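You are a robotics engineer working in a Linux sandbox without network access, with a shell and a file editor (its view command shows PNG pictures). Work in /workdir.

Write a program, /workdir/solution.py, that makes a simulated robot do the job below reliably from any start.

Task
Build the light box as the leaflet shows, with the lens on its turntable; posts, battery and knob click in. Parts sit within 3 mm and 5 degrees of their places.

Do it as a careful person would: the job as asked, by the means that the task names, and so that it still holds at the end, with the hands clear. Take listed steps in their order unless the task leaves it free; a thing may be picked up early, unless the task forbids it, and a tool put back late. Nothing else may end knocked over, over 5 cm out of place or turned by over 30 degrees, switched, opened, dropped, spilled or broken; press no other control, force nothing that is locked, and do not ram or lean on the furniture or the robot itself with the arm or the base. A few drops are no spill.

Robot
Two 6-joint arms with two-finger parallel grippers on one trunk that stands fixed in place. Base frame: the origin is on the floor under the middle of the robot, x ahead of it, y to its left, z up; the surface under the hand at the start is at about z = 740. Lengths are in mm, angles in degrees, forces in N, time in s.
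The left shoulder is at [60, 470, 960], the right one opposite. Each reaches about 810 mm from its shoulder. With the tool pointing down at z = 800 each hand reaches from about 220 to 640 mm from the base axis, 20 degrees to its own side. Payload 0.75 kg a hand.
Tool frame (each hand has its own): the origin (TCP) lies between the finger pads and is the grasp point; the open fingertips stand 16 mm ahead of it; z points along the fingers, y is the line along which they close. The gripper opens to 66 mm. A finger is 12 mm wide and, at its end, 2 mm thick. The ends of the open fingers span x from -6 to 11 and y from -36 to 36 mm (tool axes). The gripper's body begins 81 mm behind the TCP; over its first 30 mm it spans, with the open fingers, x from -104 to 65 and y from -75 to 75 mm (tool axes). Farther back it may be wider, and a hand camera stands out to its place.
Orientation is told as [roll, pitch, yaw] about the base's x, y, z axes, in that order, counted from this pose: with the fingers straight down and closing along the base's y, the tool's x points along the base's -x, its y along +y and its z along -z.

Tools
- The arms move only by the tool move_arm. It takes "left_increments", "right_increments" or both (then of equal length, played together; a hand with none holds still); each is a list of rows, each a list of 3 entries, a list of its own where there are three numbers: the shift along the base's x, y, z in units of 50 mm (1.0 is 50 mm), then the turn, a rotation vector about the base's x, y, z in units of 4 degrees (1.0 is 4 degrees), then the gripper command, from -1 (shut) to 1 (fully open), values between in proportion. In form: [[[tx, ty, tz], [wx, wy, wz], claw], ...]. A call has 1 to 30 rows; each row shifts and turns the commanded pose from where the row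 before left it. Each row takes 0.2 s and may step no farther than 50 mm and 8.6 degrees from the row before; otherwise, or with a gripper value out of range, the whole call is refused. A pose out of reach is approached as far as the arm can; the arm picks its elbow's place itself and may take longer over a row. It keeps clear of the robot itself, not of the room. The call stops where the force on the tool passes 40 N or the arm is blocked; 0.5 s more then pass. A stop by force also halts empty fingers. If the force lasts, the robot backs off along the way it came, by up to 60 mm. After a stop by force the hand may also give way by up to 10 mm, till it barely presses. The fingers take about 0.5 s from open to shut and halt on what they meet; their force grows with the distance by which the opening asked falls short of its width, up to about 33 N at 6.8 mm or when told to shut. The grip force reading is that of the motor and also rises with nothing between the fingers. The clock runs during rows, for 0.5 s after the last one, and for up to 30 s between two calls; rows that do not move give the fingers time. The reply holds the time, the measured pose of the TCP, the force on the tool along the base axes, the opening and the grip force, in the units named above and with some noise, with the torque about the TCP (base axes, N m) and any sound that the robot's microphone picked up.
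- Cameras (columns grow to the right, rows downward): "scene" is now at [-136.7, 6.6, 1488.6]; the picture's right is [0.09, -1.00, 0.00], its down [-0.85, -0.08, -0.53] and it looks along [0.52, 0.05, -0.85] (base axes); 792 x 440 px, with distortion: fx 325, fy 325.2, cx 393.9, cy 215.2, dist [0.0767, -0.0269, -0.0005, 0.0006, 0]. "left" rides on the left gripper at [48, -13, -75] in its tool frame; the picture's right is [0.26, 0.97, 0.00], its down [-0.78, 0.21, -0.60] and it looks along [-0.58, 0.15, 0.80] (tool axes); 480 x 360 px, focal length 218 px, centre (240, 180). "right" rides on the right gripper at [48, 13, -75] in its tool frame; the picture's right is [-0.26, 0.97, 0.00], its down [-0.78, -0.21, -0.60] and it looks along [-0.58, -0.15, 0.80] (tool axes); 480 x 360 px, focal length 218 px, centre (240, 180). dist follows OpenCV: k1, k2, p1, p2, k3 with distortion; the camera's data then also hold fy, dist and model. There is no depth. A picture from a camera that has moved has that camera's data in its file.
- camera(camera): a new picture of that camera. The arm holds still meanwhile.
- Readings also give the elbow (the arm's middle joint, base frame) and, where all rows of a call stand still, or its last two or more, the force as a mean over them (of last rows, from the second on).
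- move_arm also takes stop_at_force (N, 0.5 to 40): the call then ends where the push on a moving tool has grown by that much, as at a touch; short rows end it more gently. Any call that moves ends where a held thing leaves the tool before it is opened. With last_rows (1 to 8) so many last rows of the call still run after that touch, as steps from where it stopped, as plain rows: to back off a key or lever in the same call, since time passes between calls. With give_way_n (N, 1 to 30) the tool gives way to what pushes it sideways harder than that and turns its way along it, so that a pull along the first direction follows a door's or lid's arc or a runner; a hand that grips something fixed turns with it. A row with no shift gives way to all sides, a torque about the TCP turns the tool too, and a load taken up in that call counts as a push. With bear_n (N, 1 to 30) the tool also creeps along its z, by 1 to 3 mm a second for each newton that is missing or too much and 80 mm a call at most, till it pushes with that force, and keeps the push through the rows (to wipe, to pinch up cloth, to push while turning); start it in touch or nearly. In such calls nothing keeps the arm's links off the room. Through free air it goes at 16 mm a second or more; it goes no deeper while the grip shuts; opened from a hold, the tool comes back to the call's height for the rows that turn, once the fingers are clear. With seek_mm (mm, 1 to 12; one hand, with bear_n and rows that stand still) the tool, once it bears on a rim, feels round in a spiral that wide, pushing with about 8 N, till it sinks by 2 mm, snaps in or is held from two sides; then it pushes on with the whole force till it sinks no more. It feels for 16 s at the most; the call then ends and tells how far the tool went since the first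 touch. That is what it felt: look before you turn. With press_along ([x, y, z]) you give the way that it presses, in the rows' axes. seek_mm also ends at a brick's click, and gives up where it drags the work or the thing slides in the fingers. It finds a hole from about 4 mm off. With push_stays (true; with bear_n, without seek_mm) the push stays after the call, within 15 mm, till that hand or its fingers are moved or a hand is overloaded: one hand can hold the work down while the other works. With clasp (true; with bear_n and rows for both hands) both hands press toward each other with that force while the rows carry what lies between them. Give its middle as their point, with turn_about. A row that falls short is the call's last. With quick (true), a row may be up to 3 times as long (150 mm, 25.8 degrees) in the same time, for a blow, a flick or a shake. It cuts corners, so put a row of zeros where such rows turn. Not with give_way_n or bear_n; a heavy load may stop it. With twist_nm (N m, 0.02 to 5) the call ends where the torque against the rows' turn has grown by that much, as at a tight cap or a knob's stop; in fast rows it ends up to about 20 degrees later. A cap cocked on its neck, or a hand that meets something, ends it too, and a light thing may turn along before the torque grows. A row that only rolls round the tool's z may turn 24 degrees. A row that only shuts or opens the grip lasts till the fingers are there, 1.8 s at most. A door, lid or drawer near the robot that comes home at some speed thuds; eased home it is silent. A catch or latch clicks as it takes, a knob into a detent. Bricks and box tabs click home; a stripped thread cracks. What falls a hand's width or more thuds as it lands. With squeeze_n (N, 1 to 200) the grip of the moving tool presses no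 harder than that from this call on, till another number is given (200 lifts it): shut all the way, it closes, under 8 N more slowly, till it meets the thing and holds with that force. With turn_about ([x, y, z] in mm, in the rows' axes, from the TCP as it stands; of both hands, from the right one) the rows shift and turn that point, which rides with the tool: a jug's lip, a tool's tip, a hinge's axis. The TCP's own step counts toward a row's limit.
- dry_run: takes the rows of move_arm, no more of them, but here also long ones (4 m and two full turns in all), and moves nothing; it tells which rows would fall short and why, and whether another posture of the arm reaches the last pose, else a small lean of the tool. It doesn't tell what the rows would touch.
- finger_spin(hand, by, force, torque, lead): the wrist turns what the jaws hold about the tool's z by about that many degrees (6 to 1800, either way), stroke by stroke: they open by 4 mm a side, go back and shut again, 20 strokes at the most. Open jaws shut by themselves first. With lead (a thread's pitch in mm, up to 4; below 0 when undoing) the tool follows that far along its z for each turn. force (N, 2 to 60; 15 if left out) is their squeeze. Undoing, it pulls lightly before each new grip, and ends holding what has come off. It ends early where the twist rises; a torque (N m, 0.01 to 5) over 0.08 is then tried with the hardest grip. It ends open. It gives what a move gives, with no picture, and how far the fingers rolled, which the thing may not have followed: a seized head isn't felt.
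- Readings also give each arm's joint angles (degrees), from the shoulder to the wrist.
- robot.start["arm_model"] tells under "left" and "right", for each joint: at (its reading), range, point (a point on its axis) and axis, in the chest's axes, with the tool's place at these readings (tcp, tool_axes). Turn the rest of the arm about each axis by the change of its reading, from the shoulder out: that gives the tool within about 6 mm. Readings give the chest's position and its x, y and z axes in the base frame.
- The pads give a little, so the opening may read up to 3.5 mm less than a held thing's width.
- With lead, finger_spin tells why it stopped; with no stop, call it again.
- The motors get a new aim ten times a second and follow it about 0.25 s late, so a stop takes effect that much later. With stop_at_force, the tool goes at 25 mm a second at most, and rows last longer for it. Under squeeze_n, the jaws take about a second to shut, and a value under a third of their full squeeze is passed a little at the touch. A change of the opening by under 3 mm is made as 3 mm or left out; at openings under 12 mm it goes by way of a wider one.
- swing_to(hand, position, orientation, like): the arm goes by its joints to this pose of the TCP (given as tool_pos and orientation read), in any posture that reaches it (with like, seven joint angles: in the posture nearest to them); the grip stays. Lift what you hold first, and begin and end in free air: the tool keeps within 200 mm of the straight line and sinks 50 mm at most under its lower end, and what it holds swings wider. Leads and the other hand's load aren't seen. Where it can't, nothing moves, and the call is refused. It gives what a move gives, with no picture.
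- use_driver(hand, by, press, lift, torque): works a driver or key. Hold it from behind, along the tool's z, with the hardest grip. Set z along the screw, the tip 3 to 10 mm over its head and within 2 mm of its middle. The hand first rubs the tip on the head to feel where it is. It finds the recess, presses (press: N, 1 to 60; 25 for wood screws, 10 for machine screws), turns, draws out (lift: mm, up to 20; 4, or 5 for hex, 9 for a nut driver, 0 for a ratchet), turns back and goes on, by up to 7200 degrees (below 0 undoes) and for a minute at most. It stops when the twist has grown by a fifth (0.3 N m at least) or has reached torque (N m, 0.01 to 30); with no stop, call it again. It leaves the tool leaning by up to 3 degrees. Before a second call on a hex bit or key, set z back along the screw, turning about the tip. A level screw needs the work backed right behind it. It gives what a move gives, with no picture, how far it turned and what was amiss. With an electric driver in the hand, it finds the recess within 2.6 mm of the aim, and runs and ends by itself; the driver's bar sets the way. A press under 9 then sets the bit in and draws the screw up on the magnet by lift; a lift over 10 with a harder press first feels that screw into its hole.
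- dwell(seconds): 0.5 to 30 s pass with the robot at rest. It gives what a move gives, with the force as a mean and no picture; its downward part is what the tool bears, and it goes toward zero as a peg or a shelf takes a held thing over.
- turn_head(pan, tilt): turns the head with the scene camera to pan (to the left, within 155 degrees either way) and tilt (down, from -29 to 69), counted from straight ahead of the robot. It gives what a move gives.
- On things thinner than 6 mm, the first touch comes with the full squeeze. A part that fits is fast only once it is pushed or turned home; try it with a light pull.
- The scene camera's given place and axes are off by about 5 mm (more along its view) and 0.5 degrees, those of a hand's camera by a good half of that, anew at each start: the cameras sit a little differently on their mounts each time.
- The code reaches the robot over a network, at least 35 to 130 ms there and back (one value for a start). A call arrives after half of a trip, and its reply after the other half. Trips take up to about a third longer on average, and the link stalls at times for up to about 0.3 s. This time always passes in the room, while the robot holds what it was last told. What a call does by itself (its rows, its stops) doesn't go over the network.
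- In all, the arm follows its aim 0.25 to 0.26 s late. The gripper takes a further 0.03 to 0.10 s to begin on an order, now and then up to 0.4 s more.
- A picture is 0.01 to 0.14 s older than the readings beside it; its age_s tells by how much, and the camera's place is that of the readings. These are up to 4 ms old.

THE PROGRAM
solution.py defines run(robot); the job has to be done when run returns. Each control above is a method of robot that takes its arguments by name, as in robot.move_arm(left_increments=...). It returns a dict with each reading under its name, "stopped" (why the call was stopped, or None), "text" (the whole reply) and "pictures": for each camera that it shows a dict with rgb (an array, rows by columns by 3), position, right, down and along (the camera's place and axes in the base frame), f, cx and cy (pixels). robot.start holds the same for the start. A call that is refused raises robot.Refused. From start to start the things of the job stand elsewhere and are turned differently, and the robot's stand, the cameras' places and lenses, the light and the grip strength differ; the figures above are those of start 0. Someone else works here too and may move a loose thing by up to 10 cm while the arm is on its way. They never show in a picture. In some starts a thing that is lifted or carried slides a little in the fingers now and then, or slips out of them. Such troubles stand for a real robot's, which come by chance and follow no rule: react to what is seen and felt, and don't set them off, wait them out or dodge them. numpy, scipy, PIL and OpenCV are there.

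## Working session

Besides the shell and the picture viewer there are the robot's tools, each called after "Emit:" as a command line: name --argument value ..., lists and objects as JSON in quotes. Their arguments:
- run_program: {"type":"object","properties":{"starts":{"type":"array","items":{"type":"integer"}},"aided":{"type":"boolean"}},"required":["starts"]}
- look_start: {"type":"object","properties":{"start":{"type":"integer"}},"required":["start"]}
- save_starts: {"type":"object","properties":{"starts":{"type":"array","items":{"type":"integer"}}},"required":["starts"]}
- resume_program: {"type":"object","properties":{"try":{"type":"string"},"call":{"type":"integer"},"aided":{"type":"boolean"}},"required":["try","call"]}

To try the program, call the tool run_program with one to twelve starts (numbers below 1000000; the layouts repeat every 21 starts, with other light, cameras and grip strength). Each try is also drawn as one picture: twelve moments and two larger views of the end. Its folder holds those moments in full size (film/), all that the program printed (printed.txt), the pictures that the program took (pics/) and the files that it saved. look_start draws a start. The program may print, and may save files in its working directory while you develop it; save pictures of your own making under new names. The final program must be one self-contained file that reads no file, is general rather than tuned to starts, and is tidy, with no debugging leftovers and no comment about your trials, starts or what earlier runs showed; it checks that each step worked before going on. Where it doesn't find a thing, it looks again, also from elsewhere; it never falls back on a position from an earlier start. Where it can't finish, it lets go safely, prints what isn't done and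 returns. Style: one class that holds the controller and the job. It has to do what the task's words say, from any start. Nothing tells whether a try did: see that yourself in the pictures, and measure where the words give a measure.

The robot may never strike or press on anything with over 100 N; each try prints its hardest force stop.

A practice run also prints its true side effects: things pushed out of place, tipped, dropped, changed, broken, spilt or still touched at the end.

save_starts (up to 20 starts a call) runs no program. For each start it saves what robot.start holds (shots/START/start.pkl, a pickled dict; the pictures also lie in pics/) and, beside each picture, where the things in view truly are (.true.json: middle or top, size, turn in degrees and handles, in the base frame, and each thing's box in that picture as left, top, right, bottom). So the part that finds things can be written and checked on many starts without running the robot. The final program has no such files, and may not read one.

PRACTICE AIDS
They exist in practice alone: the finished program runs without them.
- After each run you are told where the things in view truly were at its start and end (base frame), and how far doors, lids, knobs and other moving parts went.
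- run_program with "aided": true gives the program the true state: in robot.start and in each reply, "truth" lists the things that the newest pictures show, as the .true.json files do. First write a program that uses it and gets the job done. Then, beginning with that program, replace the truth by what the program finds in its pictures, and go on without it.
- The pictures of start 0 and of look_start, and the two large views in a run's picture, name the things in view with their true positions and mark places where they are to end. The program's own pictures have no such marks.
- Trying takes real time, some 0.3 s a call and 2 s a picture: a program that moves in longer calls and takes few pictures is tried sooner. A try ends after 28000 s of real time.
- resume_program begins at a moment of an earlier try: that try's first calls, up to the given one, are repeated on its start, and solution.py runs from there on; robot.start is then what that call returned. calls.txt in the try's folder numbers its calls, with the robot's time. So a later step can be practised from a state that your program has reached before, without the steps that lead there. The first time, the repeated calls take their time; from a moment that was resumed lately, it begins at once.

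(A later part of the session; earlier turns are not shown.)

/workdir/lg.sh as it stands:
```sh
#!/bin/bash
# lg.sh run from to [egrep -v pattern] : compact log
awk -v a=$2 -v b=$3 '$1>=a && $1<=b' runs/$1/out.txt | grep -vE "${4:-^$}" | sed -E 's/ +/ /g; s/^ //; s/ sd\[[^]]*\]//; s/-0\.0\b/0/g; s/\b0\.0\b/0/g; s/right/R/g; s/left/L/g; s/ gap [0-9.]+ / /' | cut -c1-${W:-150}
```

```bash
cd /workdir; for s in 85 86 88 91 95 97 99 100 104; do echo "== $s"; grep -h "shove\|!! stopped" runs/023_start$s/out.txt | head -9 | sed -E 's/ +/ /g; s/-0\.0\b/0/g; s/\b0\.0\b/0/g' | cut -c1-110; done; W=170 ./lg.sh 023_start104 151 170 "fit .* deck|fit . tool"; W=170 ./lg.sh 023_start97 436 447 "fit .* deck|fit . tool"
```

```text
== 85
 63 132 shove [-25.0 -0.1 0] gone [-22.6 -2.0 -0.3] F [16 7 -2] deck [-20.6 -2.4 0 0 0 0.6]
 65 134 shove [-12.2 1.7 0] gone [-8.4 -0.3 0.3] F [17 8 -1] deck [-28.3 -2.6 0 0 0 1.0]
 67 135 shove [-6.8 1.8 0] gone [-6.5 1.6 -0.1] F [15 5 -0] deck [-35.3 -1.4 0 0 0 1.7]
== 86
 57 113 shove [-25.0 -0.3 0] gone [-26.5 -2.3 0.1] F [16 6 -1] deck [-24.4 -2.0 0 0 0 1.3]
 59 114 shove [-9.5 1.4 0] gone [-8.7 0 0.1] F [17 7 -2] deck [-32.9 -1.9 0 0 0 1.6]
== 88
 61 118 shove [-25.0 0.1 0] gone [-24.8 3.0 0] F [15 -5 -1] deck [-23.0 2.3 0 0 0 1.3]
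 63 120 shove [-10.5 -1.7 0] gone [-10.4 0.2 0] F [16 -6 -1] deck [-33.3 2.8 0 0 0 1.8]
== 91
 60 118 shove [-25.0 -0.1 0] gone [-25.8 -3.1 0.3] F [18 7 -1] deck [-24.0 -2.3 0 0 0 0.3]
 62 119 shove [-25.0 1.1 0] gone [-24.4 -1.9 0] F [16 6 -0] deck [-48.4 -4.7 0 0 0 1.0]
 64 121 shove [-15.1 3.0 0] gone [-15.4 0.3 0.1] F [14 3 0] deck [-63.5 -4.7 0 0 0 0.8]
 66 122 shove [-4.5 2.9 0] gone [-20.8 13.5 -0.1] F [10 3 -1] deck [-84.9 8.0 0 0 0 9.0]
 68 124 shove [10.3 -6.2 0] gone [1.9 -1.1 -0.2] F [-15 -1 8] deck [-84.5 7.8 0 0 0 9.0]
 70 126 shove [10.1 -6.0 0] gone [0.9 0 0] F [-19 -4 9] deck [-83.9 7.9 0.1 0 0 9.0]
 72 128 shove [9.7 -6.1 0] gone [-0.1 -0.3 0.1] F [-17 -1 8] deck [-84.2 7.8 0.1 0 0 9.0]
 73 129 !! stopped in row 4 (right hand): the arm was blocked; the commanded pose is now the measured one 
== 95
 60 120 shove [-25.0 -0.1 0] gone [-21.7 -3.6 0.2] F [16 6 -1] deck [-21.3 -2.8 0 0 0 1.2]
 62 122 shove [-11.7 2.0 0] gone [-9.7 0.1 -0.1] F [16 6 -1] deck [-30.9 -2.4 0 0 0 1.4]
 64 123 shove [-4.9 1.7 0] gone [-16.7 11.1 -0.2] F [11 2 -2] deck [-48.6 8.2 0.1 0 0 7.3]
 66 124 shove [7.4 -5.7 0] gone [1.4 -0.9 0.2] F [-16 -2 8] deck [-48.0 8.3 0.1 0 0 7.9]
 68 126 shove [7.0 -5.8 0] gone [0.3 -0.1 0.1] F [-16 2 7] deck [-47.9 8.3 0 0 0 8.0]
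 70 127 shove [7.0 -5.8 0] gone [0.4 -0.1 0.1] F [-15 3 7] deck [-47.8 8.2 0 0 0 7.9]
 72 128 shove [6.8 -5.7 0] gone [0.5 -0.3 0.1] F [-17 3 8] deck [-47.6 7.8 0 0 0 7.9]
 73 130 !! stopped in row 3 (right hand): the arm was blocked; the commanded pose is now the measured one 
== 97
 64 141 shove [-25.0 -0.1 0] gone [-20.9 -1.0 0.5] F [16 7 -1] deck [-21.0 -1.8 0 0 0 1.1]
 66 143 shove [-11.9 1.1 0] gone [-26.2 12.8 0.2] F [9 6 1] deck [-47.4 10.9 0 0 0 8.7]
 68 145 shove [6.5 -7.9 0] gone [1.1 -1.9 -0.1] F [-2 14 -4] deck [-47.2 9.7 0 0 0 8.9]
 70 146 shove [6.4 -7.1 0] gone [2.1 -3.5 0.1] F [-4 13 -1] deck [-45.3 6.5 -0.1 0 0 8.7]
 72 148 shove [5.1 -4.8 0] gone [10.6 -10.9 0.1] F [-2 11 -0] deck [-34.2 -4.2 0 0 0 6.8]
 445 793 !! stopped in row 9 (left hand): the held thing left the tool; the commanded pose is now the measured
== 99
 70 153 shove [-25.0 -0.1 0] gone [-37.8 12.2 0.3] F [10 6 -2] deck [-37.9 10.7 0 0 0 7.6]
 72 154 shove [-0.1 -7.7 0] gone [-1.9 -5.2 -0.1] F [6 16 -1] deck [-40.3 6.4 0 0 0 9.3]
 74 155 shove [1.6 -4.7 0] gone [0.7 -4.5 0.3] F [2 16 -1] deck [-39.7 2.3 0 0 0 9.5]
== 100
 61 135 shove [-25.0 -0.2 0] gone [-21.2 -2.9 0] F [20 10 -2] deck [-20.8 -2.5 0 0 0 0.5]
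 63 137 shove [-25.0 1.3 0] gone [-22.3 -1.6 0.2] F [16 6 -0] deck [-42.9 -4.2 0 0 0 0.6]
 65 139 shove [-19.0 3.1 0] gone [-15.1 0.3 0.1] F [17 7 -1] deck [-57.8 -3.8 0.1 0 0 0.8]
 67 140 shove [-8.5 2.8 0] gone [-11.5 4.8 0] F [14 5 -0] deck [-69.6 0.5 0.1 0 0 2.7]
== 104
 54 109 shove [-25.0 0 0] gone [-24.9 1.2 0.5] F [14 4 -1] deck [-23.7 0.1 0 0 0 1.3]
 56 111 shove [-10.0 0 0] gone [-10.1 -0.9 0] F [15 4 0] deck [-33.9 -0.7 0 0 0 2.3]
 163 285 !! stopped in row 6 (right hand): the arm was blocked; the commanded pose is now the measured one 
 164 288 !! stopped in row 9 (right hand): the arm was blocked; the commanded pose is now the measured one 
 165 290 !! stopped in row 8 (right hand): the arm was blocked; the commanded pose is now the measured one 
 166 292 !! stopped in row 4 (right hand): the held thing left the tool; the commanded pose is now the measure
 341 598 !! stopped in row 6 (right hand): the held thing left the tool; the commanded pose is now the measure
 510 864 !! stopped in row 5 (left hand): the force on the tool passed its limit at 40 N (the readings are fro
 671 1080 !! stopped in row 4 (left hand): the force on the tool passed its limit at 41 N (the readings are fr
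151 257 fit R battery n68 met0.32 REJECT chi1 [0.4 -0.8 -0.7 0.3 -0.1 0.3] err[0.3 -0.9 1.3] t0
151 257 MEASURED battery [0.5 0.3 0.2] sure True clicked True
151 257 ===== 4 post deck [454.1 -164.3 768.9 0.1 0 2.4]
151 257 > pick cost1.4 pad[0 -0 105] way[0.00 0.50 -0.87]
151 257 way L PARK 3
153 266 gap R 36.0 -> 36.0
153 266 way R [47 28 83 27 50 -57] 3
156 275 fit R post n150 met0.63 BOLD(0.53) chi19 [-3.2 -4.2 0.8 -0.5 0.5 11.4] err[-1.5 -3.5 3.2] t0
157 278 slide R [384.7 -20.5 911.6] short [0.3 0.6 4.7] F [-5 -4 -0] 
158 279 steer R err [-1.0 0.9 0.9] F [-4 -5 -0] 
159 280 steer R err [0.2 0.6 0.5] F [-4 -5 0] 
160 281 gap R 0 -> 19.6
161 283 slide R [381.1 -3.9 922.1] short [1.9 7.2 32.7] F [3 4 -26] feet[-75.6 149.3 -11.1]
162 283 fit R post n98 met0.26 REJECT chi6 [2.5 -3.9 2.1 -1.5 -1.5 -0.2] err[-3.6 -8.9 8.9] t3
162 283 > insert R
162 283 way R [28 23 91 -19 40 37] 3
163 285 !! stopped in row 6 (R hand): the arm was blocked; the commanded pose is now the measured one 
163 285 ## TROUBLE the R arm was stopped: stopped in row 6 (R hand): the arm was blocked; the commanded pose is now the measured one
163 285 > recover
163 285 ===== 4 post deck [454.1 -164.3 768.9 0.1 0 2.4]
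163 285 > insert R
163 285 way R [28 23 91 -19 40 37] 3
164 288 !! stopped in row 9 (R hand): the arm was blocked; the commanded pose is now the measured one 
164 288 ## TROUBLE the R arm was stopped: stopped in row 9 (R hand): the arm was blocked; the commanded pose is now the measured one
164 288 > recover
164 288 ===== 4 post deck [454.1 -164.3 768.9 0.1 0 2.4]
164 288 > insert R
164 288 way R [28 23 91 -19 40 37] 3
165 290 !! stopped in row 8 (R hand): the arm was blocked; the commanded pose is now the measured one 
165 290 ## TROUBLE the R arm was stopped: stopped in row 8 (R hand): the arm was blocked; the commanded pose is now the measured one
165 290 > recover
165 290 ===== 4 post deck [454.1 -164.3 768.9 0.1 0 2.4]
165 290 > examine post
165 290 way R [42 31 87 41 49 -76] 3
166 292 !! stopped in row 4 (R hand): the held thing L the tool; the commanded pose is now the measured one 
166 292 ## TROUBLE the R arm was stopped: stopped in row 4 (R hand): the held thing L the tool; the commanded pose is now the measured one
166 292 > recover
166 292 ===== 4 post deck [454.1 -164.3 768.9 0.1 0 2.4]
166 292 > examine post
166 292 way R [70 32 85 -41 50 90] 4
168 299 gap R 66.0 -> 65.6
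169 299 fit R post n104 met0.85 chi1 [0.1 0.1 -1.9 0.3 1.3 0.9] err[3.6 1.2 1.0] t0
169 299 > pick cost1.4 pad[0 -0 105] way[0.00 0.50 -0.87]
170 301 gap R 36.0 -> 35.6
170 301 way R [46 29 81 28 52 -59] 4
436 778 fit R post n173 met0.83 chi7 [0.7 -2.0 -0.7 -0.8 -0.1 -0.3] err[0.1 0.3 1.1] t0
436 778 MEASURED post [1.0 1.1 0.9] sure True clicked True
436 778 ===== 7 post deck [456.0 -69.7 770.7 -0.1 0 6.5]
436 778 > pick cost1.4 pad[-0 -0 105] way[0.00 0.61 -0.79]
436 778 way L [51 39 68 -23 103 -38] 2
438 783 fit L post n128 met0.75 chi5 [0.3 -0.1 -2.0 0.2 -0.1 0.5] err[-0.2 0.4 1.7] t0
439 784 slide L [387.9 190.2 903.8] short [-0.1 -0.4 -0.6] F [2 -3 -1] 
440 785 steer L err [-0.2 -0.4 0.9] F [4 -5 -1] 
441 787 steer L err [1.0 -0.4 -0.3] F [5 -5 -2] 
442 788 gap L 0 -> 19.2
443 790 slide L [388.1 210.9 917.0] short [-1.2 -1.1 0.3] F [1 -1 -3] feet[-33.3 296.3 20.4]
444 790 fit L post n30 met0.56 chi3 [0.9 0.4 -1.9 0.4 -0.8 0.2] err[1.1 0.3 33.4] t1
444 790 > insert L
444 790 way L [71 34 75 -39 67 -88] 3
445 793 !! stopped in row 9 (L hand): the held thing L the tool; the commanded pose is now the measured one 
445 793 ## TROUBLE the L arm was stopped: stopped in row 9 (L hand): the held thing L the tool; the commanded pose is now the measured one
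445 793 > recover
445 793 ===== 7 post deck [456.0 -70.3 770.6 -0.1 0 6.5]
445 793 > examine post
445 793 way L [64 15 130 -73 48 97] 3
447 800 gap L 66.0 -> 66.0
```

```bash
cd /workdir; wc -l src/*.py
```

```text
   337 src/1_geometry.py
   198 src/2_kit.py
   142 src/3_pictures.py
   325 src/4_belief.py
   379 src/5_planning.py
   156 src/6_moving.py
   627 src/7_job.py
  2164 total
```

```bash
cd /workdir; cat src/7_*.py | sed -n 1,420p
```

```text
    # ------------------------------------------------------------ finding

    def survey(self):
        """Finds the deck and the parts, and learns the errors of arms and cameras."""
        for arm in self.arms:
            self.follow(arm, PARKED[None])
        self.find_deck()
        self.take_stock()
        for arm in self.arms:
            self.park(self.other(arm))
            self.calibrate(arm)

    def find_deck(self):
        """Finds the bright square of the deck with the head, wherever it stands."""
        poses = each(frame(grid(np.arange(320, 660, 6), np.arange(-300, 240, 6), [DECK_HEIGHT])), spin(Z, np.arange(-9, 10, 3)))
        border = rim(-110, 110, -110, 110, 0, step=30)
        before, cov = self.deck.T, self.cov.copy()
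        for pan, tilt in ((0, 45), (10, 52), (-10, 40)):
            self.robot.turn_head(pan=pan, tilt=tilt)
            view = self.take_picture()
            brightness = cv2.GaussianBlur(view.image.mean(2), (0, 0), 1)
            inside, outside = (sample(brightness, project(view, put(inv(self.world(self.head)) @ poses, border[:, :3] + by * border[:, 9:12])))
                               for by in (-7, 7))
            self.deck.T = poses[(np.clip(inside - outside, -20, 14) + inside / 25).mean(1).argmax()]
            self.doubt(self.deck, [8, 8, 1.5, 0.05, 0.05, 2], anew=True)
            if self.fit(view, self.deck, 0.6):
                self.board.T = self.deck.T
                self.cov[self.board.at] = self.cov[self.deck.at]
                self.cov[:, self.board.at] = self.cov[:, self.deck.at]
                return
        self.deck.T, self.cov = before, cov
        raise RuntimeError("the deck is not to be seen")

    def calibrate(self, arm):
        """Looks at the deck and the fingers from several sides."""
        sides, good = [], 0
        for nearest in (230, 200, 170, 170, 200, 230):
            spot = self.viewpoint(arm, put(self.deck.T, DECK_EDGES[::6, :3] + Z), unlike=sides, nearest=nearest, margin=50)
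            self.travel(arm, spot.q)
            sides.append(spot.along)
            view = self.take_picture(arm)
            self.fit(view, arm.tool)
            self.mask_fingers(view)
            good += self.fit(view, self.deck, 0.6) > 0
            if good == 3:
                return
        raise RuntimeError(f"the {arm.name} camera doesn't see the deck")

    def loose(self, sort):
        return [part for part in self.parts if part.kind is sort and part.place is None]

    def built(self, place):
        return next((part for part in self.parts if part.place is place), None)

    def forget(self, part):
        self.parts = [other for other in self.parts if other is not part]

    def spot(self, view, sort, spots=WORK_AREA, least=0.3):
        """Adds a part of a sort where a view shows one."""
        for other, place in self.illusions:
            spots = spots[(norm(spots - place) > 30) | (other is not sort)]
        T, merit = self.detect(view, sort, spots) if sort.colour and len(spots) else (None, 0)
        if merit < least:
            return None
        T, uneven = settled(sort, T, self.ground)
        part = self.new_part(sort, T, FIXED)
        self.doubt_rest(part, 7 if sort is BATTERY else 4, 12 if sort is BATTERY else 8, uneven)
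        return part

    def doubt_rest(self, part, far, turn, uneven):
        tilt = 7 if uneven else 0.3
        about = inv(part.T) @ frame(put(part.T, [part.kind.middle])[0])
        lean = tilt * min(1, 40 / part.solids[0, 3:5].max())
        self.doubt(part, [far, far, 3 if uneven else 0.4, lean, lean, turn if len(part.kind.turns) < 9 else 0.1], about, anew=True)

    def take_stock(self):
        """Looks over the whole table with the head."""
        self.park(*[arm for arm in self.arms if arm.load is None])
        view = self.look()
        for sort in (LENS, BAR, BATTERY, KNOB, RAIL, TURNTABLE):
            for _ in range(sum(other is sort for other, _ in STEPS) - sum(part.kind is sort for part in self.parts)):
                self.spot(view, sort)

    def inspect(self, points, *bodies, arms=None, sides=None, **wishes):
        """Has a free hand look at points from the best place for it, unlike the sides seen so far. Gives the view, if any."""
        sides = [] if sides is None else sides
        for _ in range(3):
            spot = best_of(self.viewpoint(arm, points, unlike=sides, **wishes) for arm in arms or self.arms if arm.load is None)
            if spot is None:
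                return None
            sides.append(spot.along)
            if (path := self.way_to(spot.arm, spot.q, (22, 14))) is not None:
                self.follow(spot.arm, path[1:])
                self.set_gap(spot.arm, WIDEST)
                return self.look(spot.arm, *bodies)
        return None

    def outline(self, part):
        points = skin(part.solids[:1] + [0, 0, 0, 1.5, 1.5, 0, 0], 12)
        points = put(self.world(part), points[self.random.permutation(len(points))[:60]])
        return points[distance(points, self.room(part)) > -2] + 1.5 * Z

    def search(self, sort):
        """Looks for a missing part with the head, then from near by."""
        self.take_stock()
        for x, y in SEARCH_PLACES[::-1 if sort is TURNTABLE or sort is LENS else 1]:
            if self.loose(sort):
                return
            patch = grid(x + np.arange(-60, 61, 30), y + np.arange(-60, 61, 30), [0])
            patch[:, 2] = self.ground(patch) + 10
            if view := self.inspect(put(self.board.T, patch), nearest=170):
                self.spot(view, sort, WORK_AREA[norm(WORK_AREA - [x, y]) < 220])
        if not self.loose(sort):
            self.illusions = []
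            raise RuntimeError(f"the {sort.name} is not to be found")

    def examine(self, part):
        """Measures a loose part from near by, from up to three sides, or gives it up as lost."""
        sort, sides = part.kind, []
        was = put(inv(self.board.T) @ self.world(part), [sort.middle])[0, :2]
        for _ in range(3):
            view = self.inspect(self.outline(part), sides=sides, nearest=110 + part.solids[0, 3:6].max() / 2)
            if view is None:
                break
            if sort.colour:
                self.forget(part)
                found = (self.spot(view, sort, was + grid(*[np.arange(-24, 25, 1.5)] * 2), 0.5)
                         or self.spot(view, sort, was + grid(*[np.arange(-120, 121, 3)] * 2), 0.4))
                if found is None:
                    continue
                part = found
            if sort is BATTERY:
                self.turn_battery(view, part)
            part.sure = bool(self.fit(view, part, 0.6))
            if part.sure:
                return
        self.forget(part)
        self.illusions.append((sort, was))

    def find(self, sort):
        """Makes sure of the loose parts of a sort."""
        for _ in range(5):
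            if not self.loose(sort):
                self.search(sort)
            for part in self.loose(sort):
                if not part.sure:
                    self.examine(part)
            if self.loose(sort) and all(part.sure for part in self.loose(sort)):
                return
        raise RuntimeError(f"the {sort.name} can't be made out")

    # ------------------------------------------------------------ handling

    def holds(self, arm):
        return arm.gap > max(arm.width - 4.5, 0.6)

    def close_on(self, arm, part, grip, width):
        """Closes a hand on a resting or held part."""
        def tool(back):
            return self.world(part) @ grip @ shift(z=-back)

        if not self.held(part):
            self.make_way(arm, [tool(0), tool(STAND_OFF), shift(z=part.kind.rise) @ tool(0)])
        self.set_gap(arm, opening(width))
        self.travel(arm, self.solve(arm, tool(STAND_OFF)))
        part.sure = False
        if not self.look(arm, part).met[0] and not self.held(part) and part.place is None:
            raise RuntimeError(f"the {part.name} is not where it was")
        heading = tool(0)[:3, 2]
        self.slide(arm, tool(34))
        self.settle(arm, tool(22), heading, [PAD], (opening(width) - width) / 4)
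        if self.steer(arm, tool(0), heading, [PAD])[0] @ heading > 4:
            self.slide(arm, tool(STAND_OFF), trust=0)
            raise RuntimeError(f"the fingers met something on their way to the {part.name}")
        arm.width = width
        self.set_gap(arm, 0)
        if not self.holds(arm) or arm.gap > width + 2:
            self.let_go(arm)
            raise RuntimeError(f"the fingers did not close on the {part.name}")
        part.sure = True

    def grasp(self, arm, part, grip, width):
        self.close_on(arm, part, grip, width)
        about = self.world(arm.tool) @ frame(PAD)
        seat = untwist(inv(about) @ self.world(part) @ grip @ frame(PAD)) * [1, 0, 1, 0, 1, 0]
        part.parent, part.T = arm.tool, frame(PAD) @ twist(seat) @ frame(-PAD) @ inv(grip)
        self.hang(part, arm.tool, [1.2, 0.3, 1.2, 0.6, 2, 0.6], about)
        arm.load = part

    def let_go(self, arm):
        """Opens a hand and draws it back along its fingers."""
        self.ease(arm)
        self.set_gap(arm, opening(arm.width))
        arm.load = None
        self.slide(arm, self.aimed(arm) @ shift(z=-STAND_OFF))

    def put_down(self, arm, base, spread):
        part = arm.load
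        self.hang(part, base, spread, frame(self.world(part)[:3, 3]))
        self.let_go(arm)

    def check_load(self, arm, *watchers):
        """Measures how the load sits in the fingers."""
        part = arm.load
        if not self.holds(arm):
            raise RuntimeError(f"the {part.name} has slipped out")
        self.doubt(part, SLIDE, inv(part.T) @ frame(PAD))
        for watcher in watchers or [arm]:
            self.look(watcher, part)

    def pick(self, plan):
        arm, part = plan.arm, plan.part
        part.origin = inv(self.board.T) @ self.world(part)
        self.grasp(arm, part, plan.grip, plan.width)
        self.slide(arm, shift(z=part.kind.rise) @ self.aimed(arm))
        self.check_load(arm)

    def hand_over(self, arm, plan):
        part = arm.load
        self.travel(arm, self.solve(arm, plan.pose @ inv(part.T)))
        self.check_load(arm)
        self.grasp(plan.taker, part, plan.grip, plan.width)
        self.let_go(arm)
        self.check_load(plan.taker)

    def set_down(self, arm, pose):
        def tool(height):
            return shift(z=height) @ pose @ inv(part.T)

        part = arm.load
        self.make_way(arm, [tool(30), tool(0), tool(0) @ shift(z=-STAND_OFF)])
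        self.travel(arm, self.solve(arm, tool(max(30, part.kind.rise))))
        self.check_load(arm)
        self.slide(arm, tool(8))
        self.slide(arm, tool(-1.5), trust=0)
        self.put_down(arm, self.board, [2, 2, 1, 2, 2, 3])
        part.sure = bool(self.look(arm, part).met[0])

    def change_grip(self, arm, finals):
        part = arm.load
        plan = self.plan_change(arm, part, inv(part.T), arm.width, finals)
        plan = plan or self.plan_hand_over(arm, part, inv(part.T), arm.width, [part.kind.costs] * 2)
        if plan is None:
            raise RuntimeError(f"no way to take the {part.name} as it must be held")
        if plan.taker:
            self.hand_over(arm, plan)
        else:
            self.set_down(arm, plan.pose)

    # ------------------------------------------------------------ pushing far parts nearer

    def within_reach(self, part):
        sort, T, room = part.kind, self.world(part), self.room_at_rest(part)
        return min(self.access(arm, sort, T, sort.grips, sort.widths, sort.rise, room, -1)[0].min() for arm in self.arms) < 6

    def push(self, arm, part, plan):
        """One stroke with the post that a hand holds."""
        def tool(pose, height):
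            return shift(z=height) @ self.world(part) @ pose @ inv(stick.T)

        stick = arm.load
        tools = [tool(pose, height) for pose in (plan.start, plan.end) for height in (0, STICK_LIFT)]
        self.make_way(arm, tools)
        self.travel(arm, self.solve(arm, tools[1]))
        self.check_load(arm)
        self.inspect(np.vstack([self.outline(part)[:30], put(self.world(stick), POST.sights)]), part, stick,
                     arms=[self.other(arm)], others=self.sweep(arm, tools), nearest=170)
        self.slide(arm, tool(plan.start, 20), 0.8)
        self.slide(arm, tool(plan.start, 0), 0.5)
        part.sure = False
        self.slide(arm, tool(plan.end, 0), 0)
        self.slide(arm, tool(plan.end @ frame(5 * unit((inv(plan.end) @ plan.start)[:3, 3])), STICK_LIFT))
        part.T = part.T @ plan.outcome

    def rake(self, part):
        """Pushes a part that no hand can take to where one can. A post serves as a stick and goes back to its rack."""
        sort = part.kind
        self.find(POST)
        plan = best_of(self.plan_rake(arm, part) for arm in self.arms)
        if plan is None:
            raise RuntimeError(f"the {sort.name} is out of reach")
        arm = plan.arm
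        self.pick(plan.fetch)
        if not plan.fetch.direct:
            self.change_grip(plan.fetch.arm, plan.finals)
        for _ in range(16):
            plan = self.plan_push(arm, part)
            if plan is None:
                break
            self.push(arm, part, plan)
            self.examine(part)
            if not self.loose(sort):  # the other hand can't see there
                self.parts.append(part)
                break
            part = self.loose(sort)[0]
            if self.within_reach(part):
                break
        self.put_back()

    # ------------------------------------------------------------ sliding the deck

    def shove(self, arm, way, force, free=0):
        """Goes along a way with a force. The deck goes along once the hand has gone the free part of it."""
        start = self.world(arm.tool)
        try:
            self.follow(arm, self.straight(arm, frame(way + free * unit(way)) @ self.aimed(arm)), 0, force)
        finally:
            gone = (self.world(arm.tool) - start)[:3, 3] * [1, 1, 0]
            self.deck.T = frame(max(norm(gone) - free, 0) * unit(gone)) @ self.deck.T
            self.doubt(self.deck, [3, 3, 0.1, 0.02, 0.02, 1 + norm(gone) / 15])
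        arm.aim = arm.read
        self.look(arm)

    def draw_deck(self):
        """Draws a far deck nearer by the turntable, which sits on its pin."""
        def way():
            return (self.board.T - self.deck.T)[:3, 3] * [1, 1, 0] - draw * X

        draw = np.clip(self.board.T[0, 3] - HANDY_DECK, 0, LONGEST_DRAW)
        draw = draw if draw > 60 else min(draw, LEFT_MOVED - 6)
        if norm(way()) < 20:
            return
        part = self.built(STEPS[0][1])
        tools = each(self.world(part) @ TURNTABLE.turns, TURNTABLE.grips)
        plan = self.plan_stroke(tools, np.resize(TURNTABLE.costs, len(tools)), 58, way(), self.room(part))
        if plan is None:
            raise RuntimeError("no hand can draw the deck")
        arm, force = plan.arm, 10
        self.make_way(arm, [plan.tool, frame(way()) @ plan.tool])
        self.close_on(arm, part, inv(self.world(part)) @ plan.tool, 58)
        try:
            for _ in range(8):
                before = way()
                if norm(before) < 7:
                    break
                self.shove(arm, before * min(0.7, 25 / norm(before)), force * unit(before) - 4 * Z)
                force += 1.5 * (norm(before - way()) < 4)
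        finally:
            self.let_go(arm)
        self.look(arm, part)

    def return_deck(self):
        """Pushes the deck back toward its first place with both fingertips at its near side."""
        for force in (9, 11, 13, 15):
            moved = inv(self.deck.T) @ self.board.T
            if norm(moved[:2, 3]) < LEFT_MOVED or moved[0, 3] < 20:
                return
            way = (moved[0, 3] - 20) * self.deck.T[:3, 0]
            tools = self.deck.T @ shift(-120, -5, -10) @ pointing(0, np.arange(15, 46, 7.5)) @ frame(-TIP)
            plan = self.plan_stroke(tools, np.zeros(len(tools)), WIDEST, way, self.room())
            if plan is None:
                break
            self.bring_tips(plan, WIDEST, self.deck)
            self.slide(plan.arm, plan.tool, 0.5)
            self.shove(plan.arm, way, force * unit(way), 7)
            self.ease(plan.arm)
            self.slide(plan.arm, shift(-20, 0, 25) @ self.aimed(plan.arm))
        raise RuntimeError("the deck does not slide back")

    def bring_tips(self, plan, gap, body):
        """Brings the fingertips over the place of a planned touch on a body, and corrects the plan by a look."""
        relative = inv(self.world(body)) @ plan.tool
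        self.make_way(plan.arm, [plan.tool, shift(z=30) @ plan.tool])
        self.set_gap(plan.arm, gap)
        self.travel(plan.arm, self.solve(plan.arm, shift(z=20) @ plan.tool))
        self.look(plan.arm, *[body] * (body is not self.deck))
        plan.tool = self.world(body) @ relative
        self.slide(plan.arm, shift(z=13) @ plan.tool)

    # ------------------------------------------------------------ building in

    def watch(self, arm, tools, sides):
        """Has the other hand look at where a load is about to go in."""
        part = arm.load
        under = [other for other in self.parts if other.kind is part.kind.under and other.place is not None]
        view = self.inspect(put(self.world(part), part.kind.sights), *under, part, arms=[self.other(arm)], sides=sides,
                            others=self.sweep(arm, tools), nearest=part.kind.nearest)
        if view and not view.met[-1]:
            self.cov[part.at, part.at] += self.mishap(part) / 9

    def stand_off(self, part, place):
        """How far each foot of a load is from where it belongs, in the axes of its place."""
        return put(inv(self.deck.T @ place) @ self.world(part), part.kind.feet) - part.kind.feet

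    def height(self, part, place):
        return self.stand_off(part, place)[:, 2].max()

    def line_up(self, arm, place, tool, watch):
        """Brings a hovering load square and close over its place."""
        part, sort = arm.load, arm.load.kind
        self.slide(arm, tool(sort.entry + 13))
        if not self.look(self.other(arm), part).met[0]:
            watch()
        for _ in range(3):
            if norm(np.ptp(self.stand_off(part, place)[:, :2], axis=0)) < 0.7 * sort.play:
                break
            self.slide(arm, tool(sort.entry + HOVER))
            self.slide(arm, tool(sort.entry + 13))
        self.settle(arm, tool(sort.entry + 3), -Z, put(part.T, sort.feet), 0.6 * sort.play)

    def lower(self, arm, place, tool):
        """Takes a load down into its place, pushing where it sticks. Tells whether it got in."""
        part, sort, force = arm.load, arm.load.kind, 0
        for _ in range(24):
            before = self.height(part, place)
            if before < (4 if sort.clicks else 2):
                return True
            goal = max(before - np.clip(abs(sort.entry - 1.5 - before), 6, 40), -1)
            if force:
                self.bear_down(arm, tool(before), force)
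            else:
                self.steer(arm, tool(goal), -Z, put(part.T, sort.feet))
            if len(sort.feet) > 1 and sort.entry - 8 < before < sort.entry + 3:
                self.check_load(arm, self.other(arm))
            gone = before - self.height(part, place)
            force = 0 if gone > (1.2 if force else 0.35 * (before - goal)) else force + 6
            if force > (12 if before < sort.entry - 6 else sort.shove):
                return before < np.clip(sort.entry - 6, 4, 25)
        return False
```

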